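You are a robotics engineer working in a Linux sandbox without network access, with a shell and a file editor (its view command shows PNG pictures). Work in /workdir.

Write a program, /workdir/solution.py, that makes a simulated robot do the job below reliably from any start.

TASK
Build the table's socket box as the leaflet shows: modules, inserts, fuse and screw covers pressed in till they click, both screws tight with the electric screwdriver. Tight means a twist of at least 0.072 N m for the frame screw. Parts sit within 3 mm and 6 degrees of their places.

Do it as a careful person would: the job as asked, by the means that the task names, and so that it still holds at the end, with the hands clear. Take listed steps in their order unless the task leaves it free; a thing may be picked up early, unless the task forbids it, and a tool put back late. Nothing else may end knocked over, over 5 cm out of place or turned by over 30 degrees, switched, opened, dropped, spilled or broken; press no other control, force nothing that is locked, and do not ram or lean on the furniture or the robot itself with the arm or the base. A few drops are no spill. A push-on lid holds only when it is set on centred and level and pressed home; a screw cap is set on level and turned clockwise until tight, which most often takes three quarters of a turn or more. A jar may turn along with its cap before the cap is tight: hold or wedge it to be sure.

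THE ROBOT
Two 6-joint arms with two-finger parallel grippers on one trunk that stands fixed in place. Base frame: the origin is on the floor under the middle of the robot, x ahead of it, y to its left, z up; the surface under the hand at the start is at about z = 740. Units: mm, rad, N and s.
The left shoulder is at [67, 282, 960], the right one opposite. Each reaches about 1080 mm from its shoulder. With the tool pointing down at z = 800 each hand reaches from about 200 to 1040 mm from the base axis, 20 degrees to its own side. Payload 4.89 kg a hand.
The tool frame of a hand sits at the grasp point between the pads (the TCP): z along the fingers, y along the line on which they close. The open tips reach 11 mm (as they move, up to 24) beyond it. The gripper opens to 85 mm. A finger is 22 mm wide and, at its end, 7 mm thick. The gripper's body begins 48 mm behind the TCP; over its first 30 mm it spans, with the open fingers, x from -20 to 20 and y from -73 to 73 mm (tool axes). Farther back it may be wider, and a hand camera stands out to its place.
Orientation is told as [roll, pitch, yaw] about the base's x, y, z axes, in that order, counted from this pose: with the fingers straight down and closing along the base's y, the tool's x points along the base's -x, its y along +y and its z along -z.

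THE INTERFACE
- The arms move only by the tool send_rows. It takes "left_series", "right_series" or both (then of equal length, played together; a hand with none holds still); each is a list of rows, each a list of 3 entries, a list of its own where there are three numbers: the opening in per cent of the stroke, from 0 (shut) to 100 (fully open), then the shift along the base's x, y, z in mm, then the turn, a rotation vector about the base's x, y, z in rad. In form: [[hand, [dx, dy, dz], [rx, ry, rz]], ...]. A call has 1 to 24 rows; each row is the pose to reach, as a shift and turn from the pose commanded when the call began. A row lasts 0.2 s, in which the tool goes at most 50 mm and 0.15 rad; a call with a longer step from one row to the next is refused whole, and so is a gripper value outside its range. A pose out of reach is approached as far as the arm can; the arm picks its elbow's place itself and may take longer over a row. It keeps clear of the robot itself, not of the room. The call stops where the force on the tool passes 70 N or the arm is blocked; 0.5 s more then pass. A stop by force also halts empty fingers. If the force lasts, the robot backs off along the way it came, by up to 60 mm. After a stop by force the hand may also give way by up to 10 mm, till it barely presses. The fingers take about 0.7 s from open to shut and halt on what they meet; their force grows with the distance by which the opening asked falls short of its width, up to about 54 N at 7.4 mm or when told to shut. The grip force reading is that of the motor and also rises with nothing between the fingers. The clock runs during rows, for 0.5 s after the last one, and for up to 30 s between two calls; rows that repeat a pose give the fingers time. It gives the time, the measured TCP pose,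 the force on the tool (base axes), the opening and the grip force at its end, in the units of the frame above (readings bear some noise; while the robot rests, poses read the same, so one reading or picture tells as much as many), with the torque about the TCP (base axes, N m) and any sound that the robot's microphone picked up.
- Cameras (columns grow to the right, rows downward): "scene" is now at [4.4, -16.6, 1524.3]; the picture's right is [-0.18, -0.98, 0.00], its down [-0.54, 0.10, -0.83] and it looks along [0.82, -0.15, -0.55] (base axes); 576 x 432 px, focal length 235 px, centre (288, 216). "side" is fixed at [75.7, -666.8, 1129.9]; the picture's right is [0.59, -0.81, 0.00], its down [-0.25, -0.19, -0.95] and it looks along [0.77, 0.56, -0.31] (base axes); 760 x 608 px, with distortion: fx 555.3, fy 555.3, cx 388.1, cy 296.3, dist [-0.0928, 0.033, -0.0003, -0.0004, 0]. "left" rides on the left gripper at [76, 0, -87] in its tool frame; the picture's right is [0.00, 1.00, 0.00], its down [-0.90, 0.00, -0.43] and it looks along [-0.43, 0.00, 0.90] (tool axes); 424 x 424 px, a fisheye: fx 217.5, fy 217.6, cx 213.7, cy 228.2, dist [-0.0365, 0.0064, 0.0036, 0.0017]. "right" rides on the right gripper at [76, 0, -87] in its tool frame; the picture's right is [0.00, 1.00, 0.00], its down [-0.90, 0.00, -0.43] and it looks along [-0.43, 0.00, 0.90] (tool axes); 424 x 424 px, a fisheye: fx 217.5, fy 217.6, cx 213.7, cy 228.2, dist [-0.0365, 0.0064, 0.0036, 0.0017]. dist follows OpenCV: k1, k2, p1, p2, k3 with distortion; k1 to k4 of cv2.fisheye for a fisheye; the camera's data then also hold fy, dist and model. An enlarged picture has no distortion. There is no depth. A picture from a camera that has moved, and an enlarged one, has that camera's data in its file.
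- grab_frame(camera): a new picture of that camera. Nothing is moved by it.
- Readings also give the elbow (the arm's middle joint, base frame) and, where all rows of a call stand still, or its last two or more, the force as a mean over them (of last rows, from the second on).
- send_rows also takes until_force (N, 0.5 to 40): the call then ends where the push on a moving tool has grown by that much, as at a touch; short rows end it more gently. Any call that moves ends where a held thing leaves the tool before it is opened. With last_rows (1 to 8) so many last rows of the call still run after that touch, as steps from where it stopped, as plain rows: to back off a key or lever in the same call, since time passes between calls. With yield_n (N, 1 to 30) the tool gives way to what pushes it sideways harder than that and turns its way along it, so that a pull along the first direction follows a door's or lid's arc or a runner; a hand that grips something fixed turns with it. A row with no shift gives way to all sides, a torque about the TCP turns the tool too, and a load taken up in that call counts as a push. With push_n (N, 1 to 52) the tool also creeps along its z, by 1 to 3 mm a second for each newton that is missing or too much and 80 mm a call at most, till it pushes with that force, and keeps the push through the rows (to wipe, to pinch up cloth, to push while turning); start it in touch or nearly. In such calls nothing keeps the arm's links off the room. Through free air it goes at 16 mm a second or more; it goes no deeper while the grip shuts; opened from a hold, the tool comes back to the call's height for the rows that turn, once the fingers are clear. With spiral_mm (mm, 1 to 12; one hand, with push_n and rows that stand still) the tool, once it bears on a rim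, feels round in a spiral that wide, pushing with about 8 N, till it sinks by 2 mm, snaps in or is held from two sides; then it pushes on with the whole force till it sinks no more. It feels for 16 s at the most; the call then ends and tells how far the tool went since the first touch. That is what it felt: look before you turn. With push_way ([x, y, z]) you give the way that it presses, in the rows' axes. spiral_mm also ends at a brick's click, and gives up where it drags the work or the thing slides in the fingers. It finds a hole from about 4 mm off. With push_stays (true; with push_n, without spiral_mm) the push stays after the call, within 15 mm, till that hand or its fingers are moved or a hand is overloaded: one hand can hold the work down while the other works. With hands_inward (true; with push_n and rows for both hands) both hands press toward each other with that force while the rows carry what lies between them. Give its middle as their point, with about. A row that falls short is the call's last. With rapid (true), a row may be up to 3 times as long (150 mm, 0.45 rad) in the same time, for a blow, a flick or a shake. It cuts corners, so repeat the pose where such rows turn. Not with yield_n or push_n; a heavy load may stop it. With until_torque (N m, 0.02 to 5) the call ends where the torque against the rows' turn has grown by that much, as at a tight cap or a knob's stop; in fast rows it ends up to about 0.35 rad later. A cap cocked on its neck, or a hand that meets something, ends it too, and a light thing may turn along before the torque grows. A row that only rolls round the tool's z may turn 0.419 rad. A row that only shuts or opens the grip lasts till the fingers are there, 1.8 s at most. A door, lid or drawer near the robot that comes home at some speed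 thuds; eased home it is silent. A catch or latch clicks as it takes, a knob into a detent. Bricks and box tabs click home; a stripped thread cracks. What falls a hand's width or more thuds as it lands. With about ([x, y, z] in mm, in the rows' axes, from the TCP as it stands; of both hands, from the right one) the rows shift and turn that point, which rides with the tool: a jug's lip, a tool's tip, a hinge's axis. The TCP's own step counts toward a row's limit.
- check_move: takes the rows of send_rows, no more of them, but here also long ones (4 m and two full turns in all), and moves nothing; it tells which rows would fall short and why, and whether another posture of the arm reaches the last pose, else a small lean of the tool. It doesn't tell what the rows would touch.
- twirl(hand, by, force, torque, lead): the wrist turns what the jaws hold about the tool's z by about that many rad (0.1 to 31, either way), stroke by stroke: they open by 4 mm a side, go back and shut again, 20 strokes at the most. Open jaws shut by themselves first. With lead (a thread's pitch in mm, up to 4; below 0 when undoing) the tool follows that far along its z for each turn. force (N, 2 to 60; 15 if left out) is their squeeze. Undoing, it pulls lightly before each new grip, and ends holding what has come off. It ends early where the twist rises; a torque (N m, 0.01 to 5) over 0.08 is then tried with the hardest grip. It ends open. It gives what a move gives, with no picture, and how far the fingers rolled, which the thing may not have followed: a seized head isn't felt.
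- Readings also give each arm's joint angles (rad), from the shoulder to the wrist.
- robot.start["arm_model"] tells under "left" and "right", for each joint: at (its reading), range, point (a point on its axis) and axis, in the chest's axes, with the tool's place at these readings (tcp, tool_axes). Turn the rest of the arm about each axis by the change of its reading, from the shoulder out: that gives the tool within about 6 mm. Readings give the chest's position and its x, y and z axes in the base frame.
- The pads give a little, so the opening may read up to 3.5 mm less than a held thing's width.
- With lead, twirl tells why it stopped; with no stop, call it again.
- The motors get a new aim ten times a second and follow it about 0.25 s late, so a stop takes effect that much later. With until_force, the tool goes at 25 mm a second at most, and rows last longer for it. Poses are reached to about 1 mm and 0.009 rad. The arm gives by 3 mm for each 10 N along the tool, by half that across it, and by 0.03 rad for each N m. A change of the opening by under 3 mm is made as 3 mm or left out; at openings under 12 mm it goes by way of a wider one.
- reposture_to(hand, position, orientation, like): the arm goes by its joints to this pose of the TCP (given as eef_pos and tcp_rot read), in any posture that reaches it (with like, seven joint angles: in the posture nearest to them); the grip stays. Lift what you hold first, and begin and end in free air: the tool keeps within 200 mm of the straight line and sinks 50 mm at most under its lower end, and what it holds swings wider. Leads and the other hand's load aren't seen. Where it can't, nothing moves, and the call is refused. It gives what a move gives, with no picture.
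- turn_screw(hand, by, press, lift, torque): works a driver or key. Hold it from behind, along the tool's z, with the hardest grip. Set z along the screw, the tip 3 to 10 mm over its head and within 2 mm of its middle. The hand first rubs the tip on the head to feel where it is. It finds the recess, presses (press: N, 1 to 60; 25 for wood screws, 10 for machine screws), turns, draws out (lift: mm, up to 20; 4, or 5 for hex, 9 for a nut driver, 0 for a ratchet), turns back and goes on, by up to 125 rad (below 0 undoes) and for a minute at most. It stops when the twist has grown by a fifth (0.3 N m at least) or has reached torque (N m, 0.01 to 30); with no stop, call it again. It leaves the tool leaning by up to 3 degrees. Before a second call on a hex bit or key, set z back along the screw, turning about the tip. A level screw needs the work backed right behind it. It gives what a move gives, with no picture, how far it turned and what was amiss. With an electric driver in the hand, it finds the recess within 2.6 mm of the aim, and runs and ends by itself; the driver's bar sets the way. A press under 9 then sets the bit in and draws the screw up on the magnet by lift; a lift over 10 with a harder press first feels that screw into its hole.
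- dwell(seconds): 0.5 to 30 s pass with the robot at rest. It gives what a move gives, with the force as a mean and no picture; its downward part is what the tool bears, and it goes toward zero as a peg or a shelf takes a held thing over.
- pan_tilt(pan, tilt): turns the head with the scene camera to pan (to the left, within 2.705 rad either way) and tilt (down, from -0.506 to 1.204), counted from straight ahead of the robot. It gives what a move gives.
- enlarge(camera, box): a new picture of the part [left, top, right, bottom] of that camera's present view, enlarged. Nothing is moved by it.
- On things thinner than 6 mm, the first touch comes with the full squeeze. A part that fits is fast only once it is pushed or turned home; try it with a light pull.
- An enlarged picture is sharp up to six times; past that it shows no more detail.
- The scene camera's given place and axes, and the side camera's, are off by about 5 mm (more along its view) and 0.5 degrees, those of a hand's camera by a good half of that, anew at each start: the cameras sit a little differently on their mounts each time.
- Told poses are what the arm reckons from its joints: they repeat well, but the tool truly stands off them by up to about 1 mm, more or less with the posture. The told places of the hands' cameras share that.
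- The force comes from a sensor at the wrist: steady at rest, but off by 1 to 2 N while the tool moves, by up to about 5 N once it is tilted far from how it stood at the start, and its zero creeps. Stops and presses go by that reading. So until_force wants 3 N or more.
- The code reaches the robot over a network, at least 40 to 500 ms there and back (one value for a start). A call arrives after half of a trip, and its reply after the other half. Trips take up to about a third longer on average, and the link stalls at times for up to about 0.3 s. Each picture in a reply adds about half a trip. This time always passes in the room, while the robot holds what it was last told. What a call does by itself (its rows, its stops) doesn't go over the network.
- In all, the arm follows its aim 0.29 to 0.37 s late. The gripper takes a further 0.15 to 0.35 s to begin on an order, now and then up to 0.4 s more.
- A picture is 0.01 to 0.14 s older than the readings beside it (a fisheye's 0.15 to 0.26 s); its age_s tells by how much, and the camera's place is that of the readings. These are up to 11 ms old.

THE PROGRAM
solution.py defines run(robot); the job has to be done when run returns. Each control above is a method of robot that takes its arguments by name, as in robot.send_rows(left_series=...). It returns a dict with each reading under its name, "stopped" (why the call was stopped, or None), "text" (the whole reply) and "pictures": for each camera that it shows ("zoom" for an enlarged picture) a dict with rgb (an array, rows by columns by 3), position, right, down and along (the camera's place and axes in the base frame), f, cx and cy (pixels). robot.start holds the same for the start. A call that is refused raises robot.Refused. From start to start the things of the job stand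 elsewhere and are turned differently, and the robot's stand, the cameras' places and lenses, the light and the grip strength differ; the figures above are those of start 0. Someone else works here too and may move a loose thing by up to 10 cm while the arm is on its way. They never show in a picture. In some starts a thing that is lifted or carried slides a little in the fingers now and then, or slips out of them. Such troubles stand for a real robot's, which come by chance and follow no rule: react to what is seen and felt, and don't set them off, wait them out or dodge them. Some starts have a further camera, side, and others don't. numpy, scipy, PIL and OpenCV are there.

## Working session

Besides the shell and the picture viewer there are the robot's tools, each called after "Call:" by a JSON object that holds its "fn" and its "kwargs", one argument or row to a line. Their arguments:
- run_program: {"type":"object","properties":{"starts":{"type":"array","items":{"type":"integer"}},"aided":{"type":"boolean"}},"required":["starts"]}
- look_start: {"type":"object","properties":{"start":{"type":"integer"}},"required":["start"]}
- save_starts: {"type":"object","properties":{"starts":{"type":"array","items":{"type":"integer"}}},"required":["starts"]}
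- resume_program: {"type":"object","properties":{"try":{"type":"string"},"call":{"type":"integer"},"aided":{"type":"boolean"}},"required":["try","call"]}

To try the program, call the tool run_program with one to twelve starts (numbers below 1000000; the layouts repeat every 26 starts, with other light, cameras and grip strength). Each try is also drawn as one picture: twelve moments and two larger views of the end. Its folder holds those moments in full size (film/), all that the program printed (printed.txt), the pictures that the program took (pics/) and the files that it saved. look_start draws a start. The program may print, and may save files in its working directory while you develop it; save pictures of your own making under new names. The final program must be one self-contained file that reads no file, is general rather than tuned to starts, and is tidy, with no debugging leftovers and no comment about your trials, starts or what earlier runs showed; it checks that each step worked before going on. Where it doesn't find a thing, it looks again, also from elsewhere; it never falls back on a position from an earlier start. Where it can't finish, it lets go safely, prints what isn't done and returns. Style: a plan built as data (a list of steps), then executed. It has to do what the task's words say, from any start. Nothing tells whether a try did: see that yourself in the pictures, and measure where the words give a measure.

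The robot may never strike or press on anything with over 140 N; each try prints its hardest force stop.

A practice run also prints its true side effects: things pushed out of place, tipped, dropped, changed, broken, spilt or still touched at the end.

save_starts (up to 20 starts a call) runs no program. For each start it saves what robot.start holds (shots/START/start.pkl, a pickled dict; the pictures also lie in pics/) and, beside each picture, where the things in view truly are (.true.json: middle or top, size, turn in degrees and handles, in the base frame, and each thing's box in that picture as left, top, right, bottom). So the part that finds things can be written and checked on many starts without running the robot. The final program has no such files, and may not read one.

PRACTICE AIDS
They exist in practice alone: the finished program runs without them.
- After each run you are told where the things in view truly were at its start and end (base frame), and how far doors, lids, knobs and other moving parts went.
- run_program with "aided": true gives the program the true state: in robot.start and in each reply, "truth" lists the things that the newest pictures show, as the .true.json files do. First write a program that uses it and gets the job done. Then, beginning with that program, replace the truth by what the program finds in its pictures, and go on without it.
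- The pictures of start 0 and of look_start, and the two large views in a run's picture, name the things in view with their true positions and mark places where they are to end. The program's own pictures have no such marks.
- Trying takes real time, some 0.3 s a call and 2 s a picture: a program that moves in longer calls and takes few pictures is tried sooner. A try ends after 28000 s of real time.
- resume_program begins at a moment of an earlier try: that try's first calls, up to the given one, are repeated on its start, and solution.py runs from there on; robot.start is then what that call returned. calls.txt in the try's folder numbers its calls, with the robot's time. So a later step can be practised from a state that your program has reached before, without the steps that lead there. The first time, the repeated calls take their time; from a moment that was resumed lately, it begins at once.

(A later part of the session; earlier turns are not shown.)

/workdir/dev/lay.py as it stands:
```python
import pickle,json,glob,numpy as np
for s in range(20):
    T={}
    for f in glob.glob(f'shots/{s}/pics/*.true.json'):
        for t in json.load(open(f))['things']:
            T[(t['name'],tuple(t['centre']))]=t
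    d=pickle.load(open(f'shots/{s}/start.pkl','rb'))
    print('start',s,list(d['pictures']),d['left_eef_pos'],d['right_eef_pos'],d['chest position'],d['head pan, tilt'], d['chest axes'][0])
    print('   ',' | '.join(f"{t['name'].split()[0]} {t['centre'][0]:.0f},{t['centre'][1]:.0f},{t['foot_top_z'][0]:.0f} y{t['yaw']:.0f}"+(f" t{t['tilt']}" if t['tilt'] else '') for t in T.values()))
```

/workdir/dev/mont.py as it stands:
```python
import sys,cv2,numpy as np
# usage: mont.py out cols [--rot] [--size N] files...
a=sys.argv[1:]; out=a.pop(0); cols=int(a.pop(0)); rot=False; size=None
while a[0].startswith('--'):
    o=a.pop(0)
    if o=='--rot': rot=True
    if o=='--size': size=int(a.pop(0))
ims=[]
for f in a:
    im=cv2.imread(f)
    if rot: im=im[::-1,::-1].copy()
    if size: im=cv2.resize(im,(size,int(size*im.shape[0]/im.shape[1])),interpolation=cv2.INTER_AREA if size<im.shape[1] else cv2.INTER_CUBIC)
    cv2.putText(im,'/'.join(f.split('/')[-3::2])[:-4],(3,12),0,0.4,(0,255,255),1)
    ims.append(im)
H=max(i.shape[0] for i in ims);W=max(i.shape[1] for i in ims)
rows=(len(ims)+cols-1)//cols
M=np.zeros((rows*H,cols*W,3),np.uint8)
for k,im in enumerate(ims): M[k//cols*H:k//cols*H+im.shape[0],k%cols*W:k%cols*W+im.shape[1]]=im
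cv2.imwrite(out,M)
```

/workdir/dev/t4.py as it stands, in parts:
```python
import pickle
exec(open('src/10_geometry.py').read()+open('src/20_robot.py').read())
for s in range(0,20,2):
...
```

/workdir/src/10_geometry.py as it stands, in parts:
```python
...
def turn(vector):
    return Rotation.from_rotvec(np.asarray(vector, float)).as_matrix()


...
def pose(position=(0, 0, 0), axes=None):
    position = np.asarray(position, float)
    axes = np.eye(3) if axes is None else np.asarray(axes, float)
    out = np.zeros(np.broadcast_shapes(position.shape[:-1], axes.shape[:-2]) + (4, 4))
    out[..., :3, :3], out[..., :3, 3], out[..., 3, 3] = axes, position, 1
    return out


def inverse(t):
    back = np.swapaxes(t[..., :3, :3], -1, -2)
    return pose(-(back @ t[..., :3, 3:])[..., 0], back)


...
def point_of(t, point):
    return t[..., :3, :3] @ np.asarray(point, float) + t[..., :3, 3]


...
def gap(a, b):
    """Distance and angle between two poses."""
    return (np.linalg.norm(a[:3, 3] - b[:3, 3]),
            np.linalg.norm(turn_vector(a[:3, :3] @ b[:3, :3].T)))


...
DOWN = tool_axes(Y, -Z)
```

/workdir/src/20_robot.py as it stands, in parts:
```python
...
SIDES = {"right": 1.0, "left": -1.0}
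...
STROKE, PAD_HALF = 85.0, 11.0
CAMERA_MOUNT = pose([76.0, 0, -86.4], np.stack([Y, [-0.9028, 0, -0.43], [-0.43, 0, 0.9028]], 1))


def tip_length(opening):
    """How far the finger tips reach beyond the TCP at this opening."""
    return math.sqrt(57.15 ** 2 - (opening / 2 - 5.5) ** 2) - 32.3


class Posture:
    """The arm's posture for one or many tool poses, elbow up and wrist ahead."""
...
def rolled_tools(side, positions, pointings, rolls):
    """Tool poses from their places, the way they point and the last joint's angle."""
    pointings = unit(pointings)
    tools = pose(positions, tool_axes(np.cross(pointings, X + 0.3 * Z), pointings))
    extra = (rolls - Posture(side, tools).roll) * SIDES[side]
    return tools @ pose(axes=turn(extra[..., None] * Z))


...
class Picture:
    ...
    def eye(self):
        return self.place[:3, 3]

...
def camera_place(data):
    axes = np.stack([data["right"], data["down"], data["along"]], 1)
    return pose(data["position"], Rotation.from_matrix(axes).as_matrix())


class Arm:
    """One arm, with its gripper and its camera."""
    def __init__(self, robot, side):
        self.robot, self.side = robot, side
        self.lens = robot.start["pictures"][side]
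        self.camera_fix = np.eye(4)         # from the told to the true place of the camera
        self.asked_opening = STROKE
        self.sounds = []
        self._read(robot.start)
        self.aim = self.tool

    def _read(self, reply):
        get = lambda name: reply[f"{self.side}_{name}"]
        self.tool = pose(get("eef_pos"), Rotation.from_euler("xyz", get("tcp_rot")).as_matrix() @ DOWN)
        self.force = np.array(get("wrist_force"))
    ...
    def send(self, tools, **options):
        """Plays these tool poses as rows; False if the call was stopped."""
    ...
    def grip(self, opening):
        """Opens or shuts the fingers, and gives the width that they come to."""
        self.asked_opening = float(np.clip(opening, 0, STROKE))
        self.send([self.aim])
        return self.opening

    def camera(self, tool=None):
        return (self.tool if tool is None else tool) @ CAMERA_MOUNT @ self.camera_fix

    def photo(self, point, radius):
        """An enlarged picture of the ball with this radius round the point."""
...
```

View /workdir/start0/pics/000_scene.png

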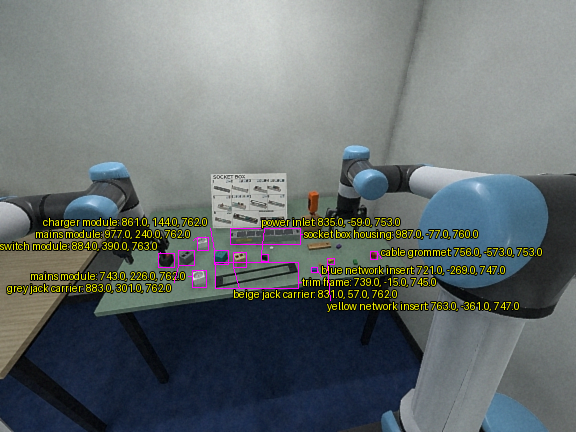

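```bash
cd /workdir; python3 dev/lay.py | cut -c1-700; cat shots/2/pics/000_side.true.json | head -c 2500
```

```text
start 0 ['scene', 'right', 'left', 'side'] [603.4, 314.1, 1021.7] [640.8, -339.6, 1019.9] [0.0, -0.0, 960.0] [-0.182, 0.583] [1.0, 0.0, 0.0]
    socket 987,-77,740 y-95 | power 835,-59,740 y-32 | cable 756,-573,740 y95 | trim 739,-15,740 y94 | switch 884,390,740 y163 | mains 977,240,740 y-78 | mains 743,226,740 y15 | charger 861,144,740 y-120 | grey 883,301,740 y140 | beige 831,57,740 y-72 | blue 721,-269,740 y81 t90 | yellow 763,-361,740 y108 t90 | purple 852,-436,740 y-57 t90 | green 732,-472,740 y-11 t90 | fuse 738,-308,740 y-164 t90 | frame 933,-551,736 y106 t81
start 1 ['scene', 'right', 'left', 'side'] [544.4, 429.7, 1043.2] [598.7, -140.3, 1007.3] [-0.1, -0.0, 960.1] [0.017, 0.616] [1.0, 0.0, 0.0]
    socket 838,114,740 y-73 | power 759,-202,740 y50 | cable 769,-131,740 y24 | trim 709,85,740 y-90 | switch 763,510,740 y108 | mains 659,315,740 y109 | mains 671,445,740 y-25 | charger 996,367,740 y-53 | grey 862,379,740 y-30 | beige 767,409,740 y137 | blue 973,6,740 y124 t90 | yellow 749,-269,740 y-126 t90 | purple 723,-143,740 y-74 t90 | green 647,62,740 y107 t90 | fuse 806,-379,740 y56 t90 | frame 849,-93,737 y-140 t80
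start 2 ['scene', 'right', 'left', 'side'] [660.3, 314.1, 1051.8] [677.1, -335.6, 1025.8] [-0.0, -0.0, 960.0] [-0.042, 0.644] [1.0, 0.0, 0.0]
    socket 809,-59,740 y-87 | power 946,-172,740 y34 | cable 816,-545,740 y95 | trim 710,-100,740 y-90 | switch 726,185,740 y-118 | mains 962,56,740 y-17 | mains 793,338,740 y81 | charger 1004,316,740 y-125 | grey 800,234,740 y92 | beige 952,-23,740 y-5 | blue 658,-595,740 y-86 t90 | yellow 652,-146,740 y46 t90 | purple 653,-259,740 y77 t90 | green 707,-419,740 y54 t90 | fuse 805,-494,740 y-163 t90 | frame 645,-45,737 y137 t80
start 3 ['scene', 'right', 'left', 'side'] [653.8, 373.2, 1043.2] [666.9, -310.1, 1051.4] [-0.2, 0.1, 960.1] [0.0, 0.942] [1.0, 0.0, 0.0]
    socket 865,67,740 y86 | power 690,-316,740 y99 | cable 985,26,740 y126 | trim 715,81,740 y-88 | switch 811,404,740 y-111 | mains 670,369,740 y57 | mains 774,576,740 y11 | charger 826,322,740 y136 | grey 953,323,740 y33 | beige 1043,446,740 y-47 | blue 929,-354,740 y39 t90 | yellow 933,-297,740 y155 t90 | purple 732,-137,740 y151 t90 | green 787,-41,740 y177 t90 | fuse 652,-88,740 y-141 t90 | frame 957,-16,737 y-31 t80
start 4 ['scene', 'right', 'left', 'side'] [703.4, 297.7, 1014.2] [675.6, -293.1, 1052.6] [0.1, -0.1, 960.1] [-0.04, 0.759] [1.0, 0.0, 0.0]
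    socket 831,-35,740 y-89 | power 713,-422,740 y106 | cable 1006,-28,740 y-12 | trim 702,71,740 y-82 | switch 950,147,740 y-178 | mains 775,350,740 y153 | mains 906,387,740 y-160 | charger 986,373,740 y-88 | grey 857,206,740 y28 | beige 969,241,740 y-8 | blue 734,-493,740 y10 t90 | yellow 664,-450,740 y174 t90 | purple 888,-422,740 y175 t90 | green 767,-425,740 y-169 t90 | fuse 652,-293,740 y151 t90 | frame 897,-124,737 y178 t80
start 5 ['scene', 'right', 'left', 'side'] [662.9, 206.5, 1035.3] [661.1, -323.6, 1060.5] [0.0, -0.0, 960.0] [-0.017, 0.756] [1.0, 0.0, 0.0]
    socket 811,-48,740 y-96 | power 736,-331,740 y111 | cable 926,-140,740 y-71 | trim 701,-32,740 y-88 | switch 910,160,740 y161 | mains 932,29,740 y122 | mains 808,285,740 y-163 | charger 749,421,740 y76 | grey 707,285,740 y101 | beige 982,314,740 y-47 | blue 888,-188,740 y123 t90 | yellow 707,-276,740 y-119 t90 | purple 659,-292,740 y28 t90 | green 774,-560,740 y161 t90 | fuse 757,-512,740 y-59 t90 | frame 691,-440,737 y167 t80
start 6 ['scene', 'right', 'left', 'side'] [533.8, 257.5, 987.0] [636.1, -300.3, 1002.1] [0.0, 0.0, 960.0] [0.026, 0.775] [1.0, 0.0, 0.0]
    socket 796,59,740 y-94 | power 922,-59,740 y177 | cable 709,-197,740 y-30 | trim 710,50,740 y-90 | switch 854,348,740 y-163 | mains 669,453,740 y22 | mains 919,504,740 y-17 | charger 888,236,740 y167 | grey 756,309,740 y27 | beige 751,417,740 y-163 | blue 657,-360,740 y164 t90 | yellow 653,29,740 y171 t90 | purple 746,-362,740 y128 t90 | green 909,-5,740 y-148 t90 | fuse 729,-267,740 y6 t90 | frame 655,-110,737 y-58 t80
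start 7 ['scene', 'right', 'left', 'side'] [590.0, 176.1, 989.4] [620.8, -305.8, 1047.9] [-0.1, -0.1, 960.0] [-0.108, 0.775] [1.0, 0.0, 0.0]
    socket 797,-79,740 y-88 | power 697,-376,740 y156 | cable 914,-336,740 y-57 | trim 684,-103,740 y95 | switch 905,184,740 y35 | mains 800,305,740 y14 | mains 923,326,740 y16 | charger 935,97,740 y-63 | grey 725,309,740 y-108 | beige 698,152,740 y-161 | blue 861,-565,740 y145 t90 | yellow 877,-414,740 y51 t90 | purple 718,-522,740 y17 t90 | green 918,-202,740 y69 t90 | fuse 769,-463,740 y77 t90 | frame 896,-139,737 y-15 t80
start 8 ['scene', 'right', 'left', 'side'] [694.9, 288.4, 1021.1] [647.0, -216.9, 1048.8] [0.1, -0.0, 960.0] [0.016, 0.777] [1.0, 0.0, 0.0]
    socket 782,17,740 y78 | power 735,-316,740 y14 | cable 910,-397,740 y-100 | trim 655,40,740 y-85 | switch 852,258,740 y-145 | mains 693,500,740 y21 | mains 870,498,740 y80 | charger 799,396,740 y11 | grey 925,311,740 y-89 | beige 748,273,740 y-45 | blue 886,-103,740 y-162 t90 | yellow 760,-422,740 y97 t90 | purple 674,-425,740 y-173 t90 | green 769,-265,740 y12 t90 | fuse 977,-184,740 y-165 t90 | screw 758,-218,740 y-6
start 9 ['scene', 'right', 'left', 'side'] [549.8, 405.2, 1087.2] [552.1, -96.1, 1077.6] [0.2, 0.0, 959.8] [0.108, 0.78] [1.0, 0.0, 0.0]
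    socket 830,100,740 y-90 | power 900,-25,740 y106 | cable 683,-248,740 y-3 | trim 710,100,740 y-90 | switch 766,374,740 y75 | mains 945,163,740 y178 | mains 1033,467,740 y101 | charger 931,34,740 y171 | grey 672,426,740 y96 | beige 665,342,740 y-14 | blue 691,-322,740 y-101 t90 | yellow 754,-224,740 y-178 t90 | purple 680,-127,740 y170 t90 | green 875,-320,740 y24 t90 | fuse 643,-174,740 y-149 t90 | frame 624,-226,736 y157 t81
start 10 ['scene', 'right', 'left', 'side'] [672.3, 256.9, 1041.1] [507.8, -237.5, 1047.3] [-0.0, 0.0, 960.0] [-0.07, 0.791] [1.0, 0.0, 0.0]
    socket 868,-61,740 y-107 | power 677,-366,740 y74 | cable 765,-387,740 y-14 | trim 710,-50,740 y-90 | switch 676,417,740 y154 | mains 797,247,740 y100 | mains 840,403,740 y-117 | charger 876,285,740 y56 | grey 678,284,740 y29 | beige 823,168,740 y-112 | blue 756,-457,740 y135 t90 | yellow 764,-91,740 y80 t90 | purple 688,-295,740 y-53 t90 | green 681,-463,740 y9 t90 | fuse 862,-438,740 y128 t90 | frame 722,-353,737 y41 t80
start 11 ['scene', 'right', 'left', 'side'] [607.6, 361.5, 1033.6] [570.3, -216.2, 1068.8] [0.1, 0.1, 959.8] [0.058, 0.766] [1.0, 0.0, 0.0]
    socket 831,51,740 y-92 | power 995,-2,740 y-53 | cable 662,-221,740 y67 | trim 675,171,740 y89 | switch 965,292,740 y137 | mains 834,276,740 y95 | mains 998,188,740 y70 | charger 927,488,740 y-50 | grey 739,447,740 y-51 | beige 851,367,740 y-85 | blue 822,-369,740 y34 t90 | yellow 922,-121,740 y-80 t90 | purple 772,-269,740 y21 t90 | green 722,-71,740 y-39 t90 | fuse 744,-329,740 y-92 t90 | frame 627,-117,737 y-164 t80
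start 12 ['scene', 'right', 'left', 'side'] [555.6, 318.7, 1069.1] [612.7, -224.0, 1040.9] [-0.0, -0.2, 960.0] [-0.007, 0.77] [1.0, 0.0, 0.0]
    socket 838,79,740 y-88 | power 647,-462,740 y-84 | cable 997,-358,740 y-169 | trim 696,136,740 y-92 | switch 742,421,740 y-146 | mains 819,404,740 y-94 | mains 952,439,740 y69 | charger 938,98,740 y-132 | grey 651,433,740 y149 | beige 898,322,740 y93 | blue 899,-320,740 y-1 t90 | yellow 735,-219,740 y-68 t90 | purple 753,-142,740 y173 t90 | green 734,-347,740 y-5 t90 | fuse 664,-327,740 y-91 t90 | frame 775,19,737 y-126 t80
start 13 ['scene', 'right', 'left', 'side'] [577.7, 373.6, 1036.6] [647.6, -239.2, 1055.4] [-0.1, -0.1, 959.8] [-0.049, 0.775] [1.0, 0.0, 0.0]
    socket 836,3,740 y-92 | power 655,-305,740 y28 | cable 738,-291,740 y-125 | trim 673,-5,740 y-86 | switch 671,236,740 y-155 | mains 928,268,740 y-30 | mains 1036,366,740 y-56 | charger 867,349,740 y-109 | grey 756,373,740 y19 | beige 925,88,740 y-35 | blue 881,-321,740 y97 t90 | yellow 973,-351,740 y-51 t90 | purple 943,-180,740 y96 t90 | green 741,-232,740 y-52 t90 | fuse 956,-30,740 y4 t90 | frame 945,20,737 y123 t80
start 14 ['scene', 'right', 'left', 'side'] [538.1, 157.2, 1029.2] [687.4, -303.1, 1060.9] [-0.1, 0.0, 959.9] [0.08, 0.785] [1.0, 0.0, 0.0]
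    socket 815,-22,740 y91 | power 648,-281,740 y-176 | cable 643,-394,740 y153 | trim 731,-16,740 y-89 | switch 939,121,740 y86 | mains 782,239,740 y102 | mains 878,367,740 y45 | charger 712,442,740 y-115 | grey 853,267,740 y21 | beige 765,366,740 y-110 | blue 901,-424,740 y54 t90 | yellow 879,52,740 y-144 t90 | purple 948,-77,740 y-130 t90 | green 880,-102,740 y-132 t90 | fuse 651,-158,740 y29 t90 | frame 642,-117,736 y-145 t81
start 15 ['scene', 'right', 'left', 'side'] [476.5, 384.4, 1048.2] [553.8, -87.9, 995.3] [-0.0, -0.0, 960.0] [0.093, 0.77] [1.0, 0.0, 0.0]
    socket 812,65,740 y91 | power 645,38,740 y109 | cable 728,-328,740 y150 | trim 731,39,740 y-91 | switch 946,483,740 y102 | mains 920,213,740 y-165 | mains 921,356,740 y6 | charger 842,387,740 y-12 | grey 731,455,740 y103 | beige 747,304,740 y5 | blue 685,-188,740 y44 t90 | yellow 931,2,740 y18 t90 | purple 902,-55,740 y54 t90 | green 732,-235,740 y158 t90 | fuse 877,-379,740 y-52 t90 | frame 867,-462,736 y-119 t81
start 16 ['scene', 'right', 'left', 'side'] [540.4, 148.7, 1040.2] [560.6, -280.9, 1037.9] [0.1, 0.1, 960.0] [-0.164, 0.806] [1.0, 0.0, 0.0]
    socket 843,-102,740 y-86 | power 763,-486,740 y-158 | cable 942,-210,740 y34 | trim 716,-77,740 y-90 | switch 756,157,740 y3 | mains 945,123,740 y-150 | mains 1000,-73,740 y65 | charger 682,280,740 y-159 | grey 770,313,740 y-140 | beige 845,156,740 y-143 | blue 653,-171,740 y46 t90 | yellow 832,-562,740 y144 t90 | purple 700,-288,740 y148 t90 | green 767,-389,740 y-81 t90 | fuse 697,-532,740 y153 t90 | frame 696,-452,737 y159 t80
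start 17 ['scene', 'right', 'left', 'side'] [623.1, 326.1, 1092.1] [587.0, -236.3, 1013.5] [-0.1, -0.1, 959.9] [0.147, 0.668] [1.0, 0.0, 0.0]
    socket 830,100,740 y-90 | power 697,-154,740 y-53 | cable 970,19,740 y56 | trim 712,193,740 y-104 | switch 787,443,740 y17 | mains 949,516,740 y-19 | mains 678,517,740 y-98 | charger 963,143,740 y-160 | grey 917,367,740 y-40 | beige 939,282,740 y-114 | blue 757,-318,740 y149 t90 | yellow 969,-296,740 y165 t90 | purple 716,-56,740 y-87 t90 | green 724,-270,740 y54 t90 | fuse 632,-259,740 y81 t90 | frame 998,58,736 y-46 t81
start 18 ['scene', 'right', 'left', 'side'] [623.6, 305.6, 1045.3] [596.4, -252.4, 988.7] [0.0, -0.1, 960.0] [0.091, 0.614] [1.0, 0.0, 0.0]
    socket 831,27,740 y-89 | power 900,-47,740 y119 | cable 758,-413,740 y166 | trim 730,41,740 y-93 | switch 825,383,740 y78 | mains 802,293,740 y-61 | mains 689,515,740 y45 | charger 955,123,740 y-166 | grey 666,347,740 y-21 | beige 1002,507,740 y160 | blue 711,-301,740 y-34 t90 | yellow 815,-427,740 y174 t90 | purple 742,-182,740 y-107 t90 | green 645,-246,740 y-39 t90 | fuse 880,-307,740 y-120 t90 | screw 706,-254,740 y-10
start 19 ['scene', 'right', 'left', 'side'] [660.9, 327.9, 1083.9] [575.8, -221.9, 1070.6] [0.0, 0.0, 960.0] [-0.028, 0.778] [1.0, 0.0, 0.0]
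    socket 796,80,740 y-90 | power 939,-51,740 y-70 | cable 885,0,740 y143 | trim 690,36,740 y-80 | switch 923,214,740 y64 | mains 807,350,740 y39 | mains 934,549,740 y-67 | charger 834,426,740 y88 | grey 727,389,740 y144 | beige 1018,379,740 y50 | blue 778,-468,740 y70 t90 | yellow 680,-376,740 y139 t90 | purple 775,-212,740 y115 t90 | green 704,-295,740 y130 t90 | fuse 705,-247,740 y79 t90 | frame 634,-236,737 y-145 t80
{"time_s": 0.0, "things": [{"name": "socket box housing", "centre": [809.0, -59.0, 760.0], "size": [358.0, 56.0, 40.0], "yaw": -87.0, "tilt": 0, "foot_top_z": [740.0, 780.0], "box": [299, 287, 478, 360]}, {"name": "power inlet", "centre": [946.0, -172.0, 753.0], "size": [17.0, 30.0, 26.0], "yaw": 34.0, "tilt": 0, "foot_top_z": [740.0, 766.0], "box": [473, 312, 491, 330]}, {"name": "cable grommet", "centre": [816.0, -545.0, 753.0], "size": [17.0, 30.0, 26.0], "yaw": 95.0, "tilt": 0, "foot_top_z": [740.0, 766.0], "box": [645, 396, 667, 424]}, {"name": "trim frame", "centre": [710.0, -100.0, 745.0], "size": [358.0, 56.0, 11.0], "yaw": -90.0, "tilt": 0, "foot_top_z": [740.0, 751.0], "box": [274, 316, 456, 390]}, {"name": "switch module", "centre": [726.0, 185.0, 763.0], "size": [45.0, 45.0, 47.0], "yaw": -118.0, "tilt": 0, "foot_top_z": [740.0, 787.0], "box": [245, 284, 272, 315]}, {"name": "mains module", "centre": [962.0, 56.0, 762.0], "size": [45.0, 45.0, 44.0], "yaw": -17.0, "tilt": 0, "foot_top_z": [740.0, 784.0], "box": [379, 275, 411, 303]}, {"name": "mains module", "centre": [793.0, 338.0, 762.0], "size": [45.0, 45.0, 44.0], "yaw": 81.0, "tilt": 0, "foot_top_z": [740.0, 784.0], "box": [228, 264, 257, 292]}, {"name": "charger module", "centre": [1004.0, 316.0, 762.0], "size": [45.0, 45.0, 44.0], "yaw": -125.0, "tilt": 0, "foot_top_z": [740.0, 784.0],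 "box": [315, 251, 336, 275]}, {"name": "grey jack carrier", "centre": [800.0, 234.0, 762.0], "size": [45.0, 45.0, 44.0], "yaw": 92.0, "tilt": 0, "foot_top_z": [740.0, 784.0], "box": [259, 273, 290, 301]}, {"name": "beige jack carrier", "centre": [952.0, -23.0, 762.0], "size": [45.0, 45.0, 44.0], "yaw": -5.0, "tilt": 0, "foot_top_z": [740.0, 784.0], "box": [405, 282, 437, 313]}, {"name": "blue network insert", "centre": [658.0, -595.0, 747.0], "size": [15.0, 17.0, 26.0], "yaw": -86.0, "tilt": 90, "foot_top_z": [740.0, 755.0], "box": [623, 462, 653, 488]}, {"name": "yellow network insert", "centre": [652.0, -146.0, 747.0], "size": [15.0, 17.0, 26.0], "yaw": 46.0, "tilt": 90, "foot_top_z": [740.0, 755.0], "box": [343, 358, 354, 373]}, {"name": "purple video insert", "centre": [653.0, -259.0, 747.0], "size": [15.0, 17.0, 26.0], "yaw": 77.0, "tilt": 90, "foot_top_z": [740.0, 755.0], "box": [395, 378, 415, 397]}, {"name": "green audio insert", "centre": [707.0, -419.0, 747.0], "size": [15.0, 17.0, 26.0], "yaw": 54.0, "tilt": 90, "foot_top_z": [740.0, 755.0], "box": [515, 401, 536, 420]}, {"name": "fuse carrier", 
```

```bash
cd /workdir; for r in runs/*; do echo $r $(ls $r/pics/*.png 2>/dev/null | wc -l); done; cat dev/e4.py | head -60; ls runs/007_start1/pics
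```

```text
runs/002_start1 4
runs/003_start0 10
runs/004_start0 17
runs/005_start0 22
runs/006_start2 25
runs/007_start1 7
runs/007_start10 7
runs/007_start14 7
runs/007_start17 7
runs/007_start2 7
runs/007_start3 7
runs/007_start4 7
runs/007_start8 7
runs/008_start2 16
runs/009_start2 19
runs/010_start2 24
runs/011_start2 4
def run(robot):
    b=Bot(robot)
    b.move('left',[600,450,1020])
    b.move('right',[700,-380,1080],R0)
    look(b,'right',[912,-387,955],0,0.1,190,45)
    look(b,'right',[912,-387,955],0,-0.3,190,45)
    b.move('right',[750,-380,1080],R0)
    look(b,'right',[912,-387,880],0,-0.9,280,75)
    zoom_at(b,'right',[912,-387,825],40)
    look(b,'right',[912,-387,880],0.9,-0.9,280,75)
    zoom_at(b,'right',[912,-387,825],40)
    b.move('right',[700,-450,950])
    look(b,'right',[811,-373,755],0,0.1,190,80)
    look(b,'right',[811,-373,755],0,-0.5,190,80)
    look(b,'right',[756,-343,745],0,0.3,150,36)
    look(b,'right',[756,-343,745],0,-0.9,150,36)
    look(b,'right',[652,-146,745],-2.3,-0.6,150,36)
    look(b,'right',[652,-146,745],0.8,-0.6,150,36)
000_left.json
000_left.png
000_right.json
000_right.png
000_scene.json
000_scene.png
000_side.json
000_side.png
005_scene.json
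005_scene.png
006_zoom.json
006_zoom.png
007_zoom.json
007_zoom.png
```

```bash
cd /workdir; python3 dev/mont.py pics/m.png 5 --rot --size 320 $(ls runs/005_start0/pics/*zoom.png | head -20)
```

```text
(no output)
```

View /workdir/pics/m.png

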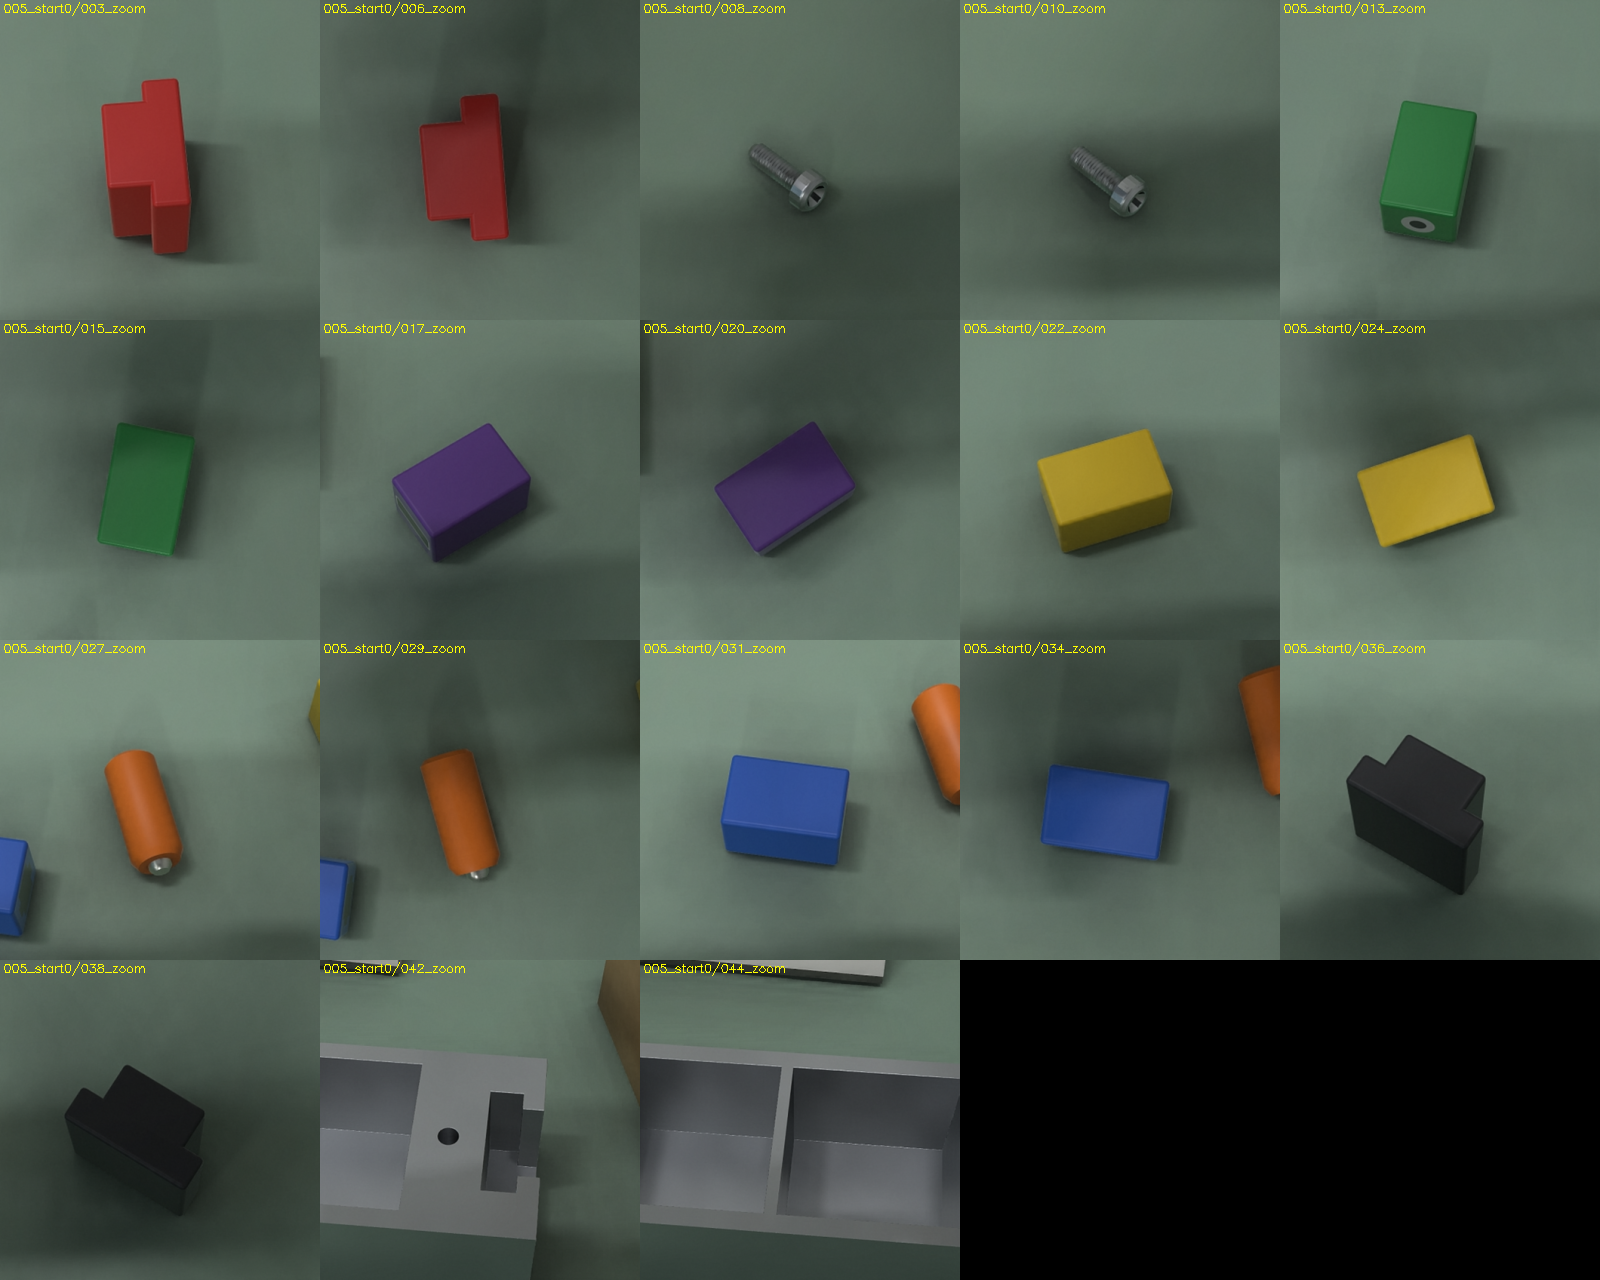

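```bash
cd /workdir; python3 dev/mont.py pics/m.png 6 --rot --size 280 $(ls runs/006_start2/pics/*zoom.png runs/008_start2/pics/*zoom.png | head -36)
```

```text
(no output)
```

View /workdir/pics/m.png

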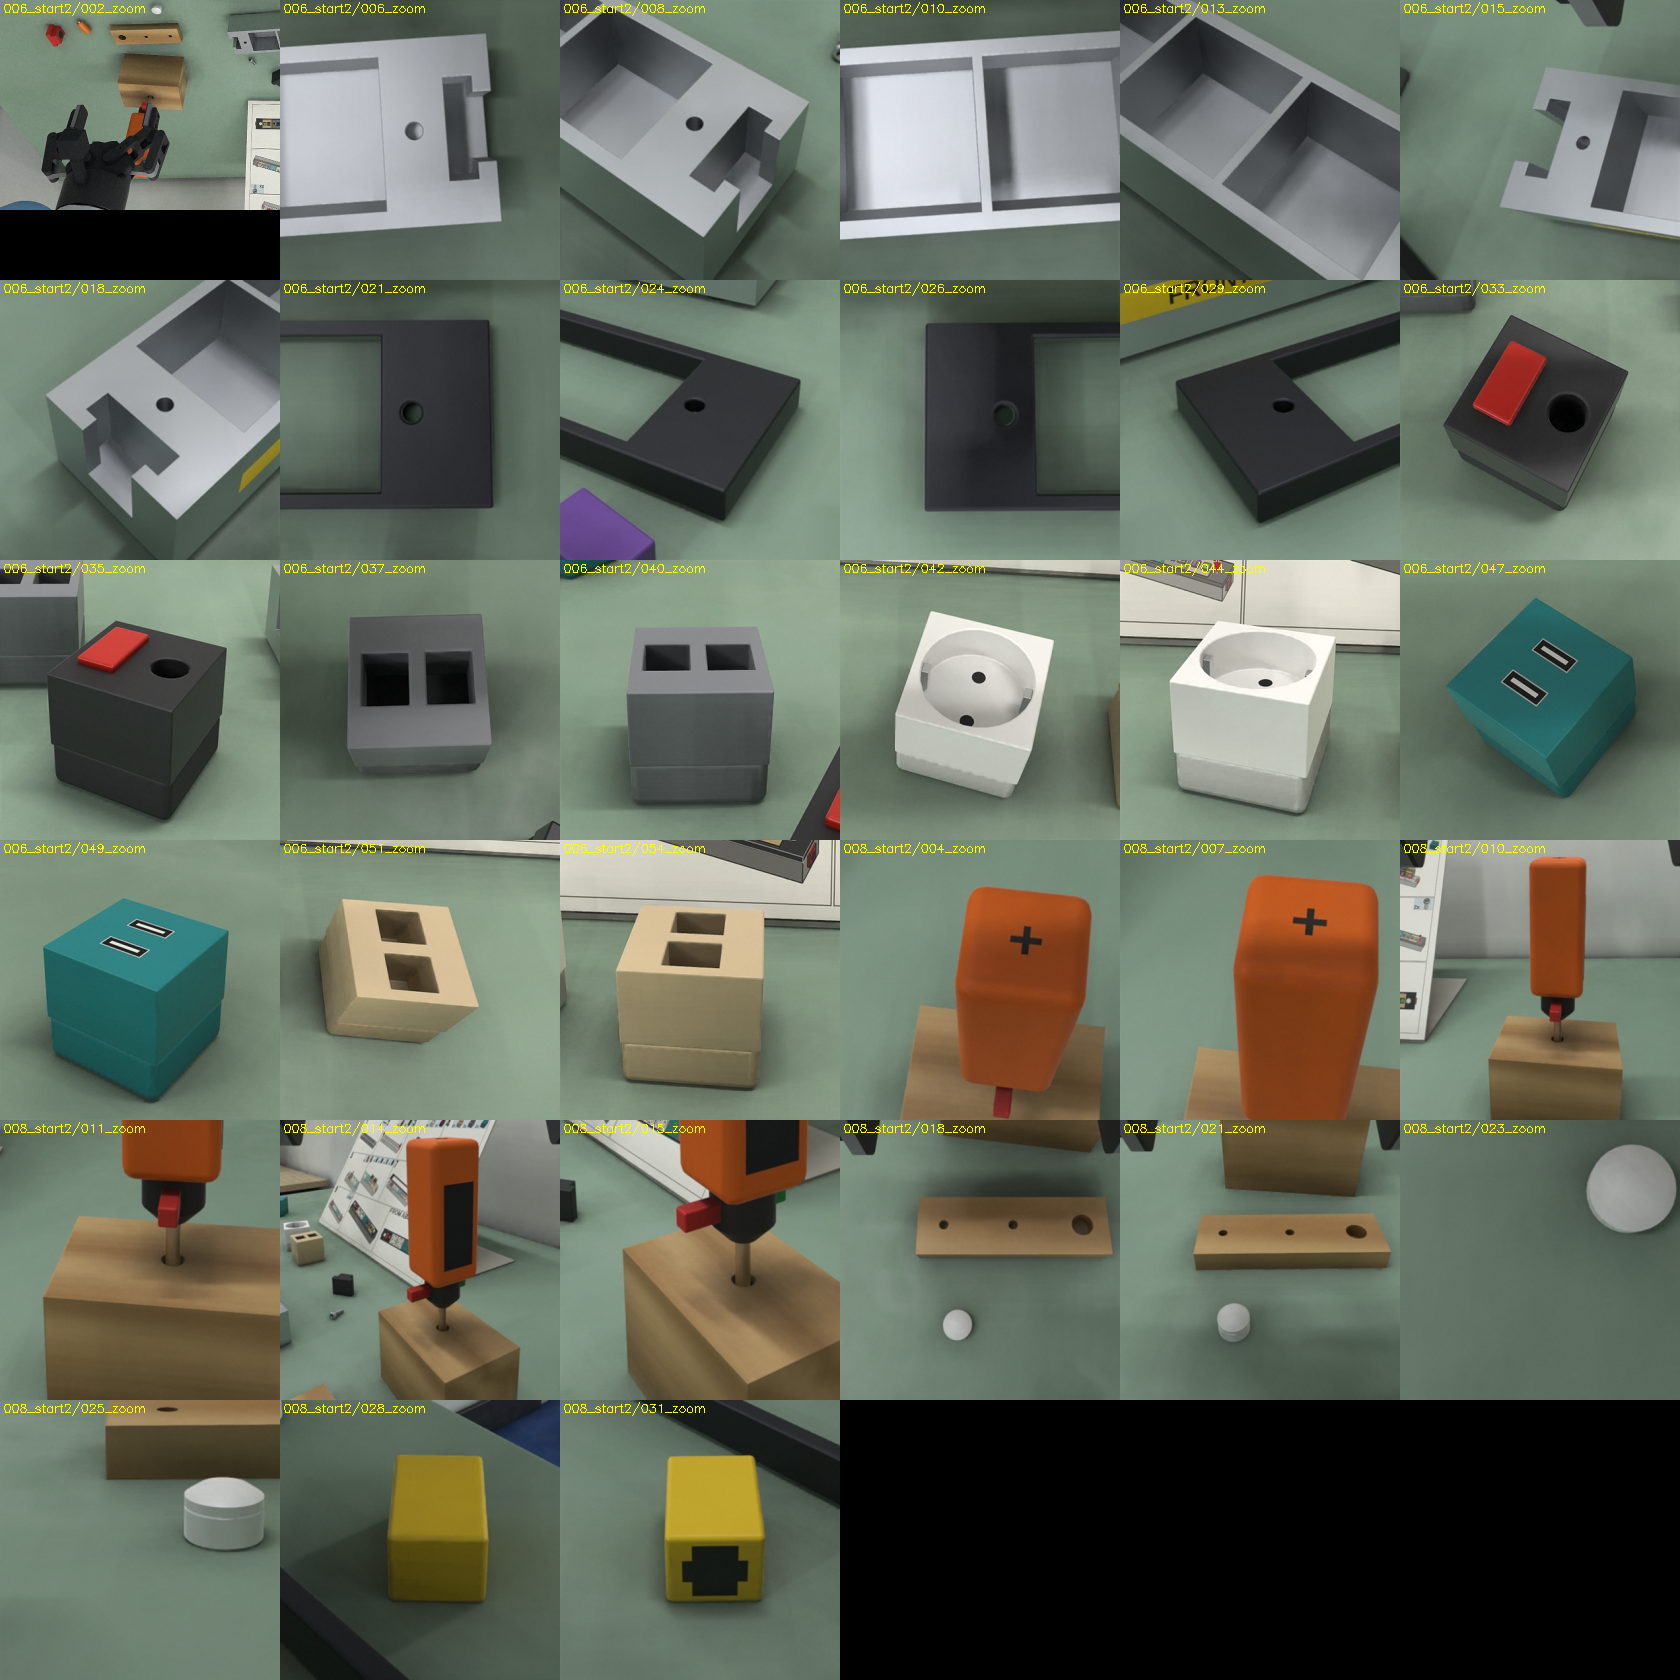

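```bash
cd /workdir; python3 - <<'E'
import re
s=open('src/20_robot.py').read()
s=s.replace('''CAMERA_MOUNT = pose([76.0, 0, -86.4], np.stack([Y, [-0.9028, 0, -0.43], [-0.43, 0, 0.9028]], 1))
''','')
s=s.replace('''        self.camera_fix = np.eye(4)         # from the told to the true place of the camera
''','')
s=s.replace('''        self.aim = self.tool

    def _read''','''        self.aim = self.tool
        self.mount = inverse(self.tool) @ camera_place(self.lens)
        self.camera_fix = np.eye(4)         # from the told to the true place of the camera

    def _read''')
s=s.replace("@ CAMERA_MOUNT @ self.camera_fix","@ self.mount @ self.camera_fix")
open('src/20_robot.py','w').write(s)
E
cat > dev/c1.py <<'E'
import pickle
def glide(arm, goal):
    p0,p1=Posture(arm.side,arm.aim),Posture(arm.side,goal)
    d,a=gap(goal,arm.aim)
    n=max(1,math.ceil(d/40),math.ceil((a+abs(p1.roll-p0.roll))/0.12))
    k=np.linspace(0,1,n+1)[1:,None]
    tools=rolled_tools(arm.side,arm.aim[:3,3]*(1-k)+goal[:3,3]*k,arm.aim[:3,2]*(1-k)+goal[:3,2]*k,p0.roll*(1-k[:,0])+p1.roll*k[:,0])
    arm.send(list(tools)+[goal,goal])
    if arm.stopped or gap(goal,arm.tool)[0]>2: print('short',gap(goal,arm.tool),arm.text)
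def run(robot):
    arms={s:Arm(robot,s) for s in SIDES}
    out={'survey':[],'fingers':{}}
    for s,a in arms.items():
        glide(a,pose([450,-450*SIDES[s],1080],DOWN))
    for s,a in arms.items():
        print(s,np.round(a.mount,3).tolist())
        for y in (520,312,104):
            y*=-SIDES[s]
            goal=pose([830,y,1035],turn(-0.25*Y)@DOWN)
            if not Posture(s,goal).ok: print('not ok',s,y)
            glide(a,goal)
            for x,r in ((715,160),(955,160)):
                out['survey'].append(a.photo(np.array([x,y,750.]),r))
            p=out['survey'][-1]
            print(np.round((inverse(p.tool)@p.place)[:3,3],2))
        glide(a,pose([760,-480*SIDES[s],900],DOWN))
        pics=[]
        for w,r in ((85,62),(30,36),(0,24)):
            a.grip(w); a.send([a.aim]*2)
            pics.append(a.photo(point_of(a.tool,[0,0,tip_length(w)-12]),r))
            print(w,a.opening)
        a.grip(85)
        out['fingers'][s]=pics
        glide(a,pose([450,-450*SIDES[s],1080],DOWN))
    def plain(p): return dict(rgb=p.rgb,place=p.place,f=p.f,centre=p.centre,tool=p.tool,opening=p.opening)
    pickle.dump({'survey':[plain(p) for p in out['survey']],'fingers':{s:[plain(p) for p in v] for s,v in out['fingers'].items()}},open('data.pkl','wb'))
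E
cat src/10_geometry.py src/20_robot.py dev/c1.py > solution.py; python3 -c "import solution"
```

```text
(no output)
```

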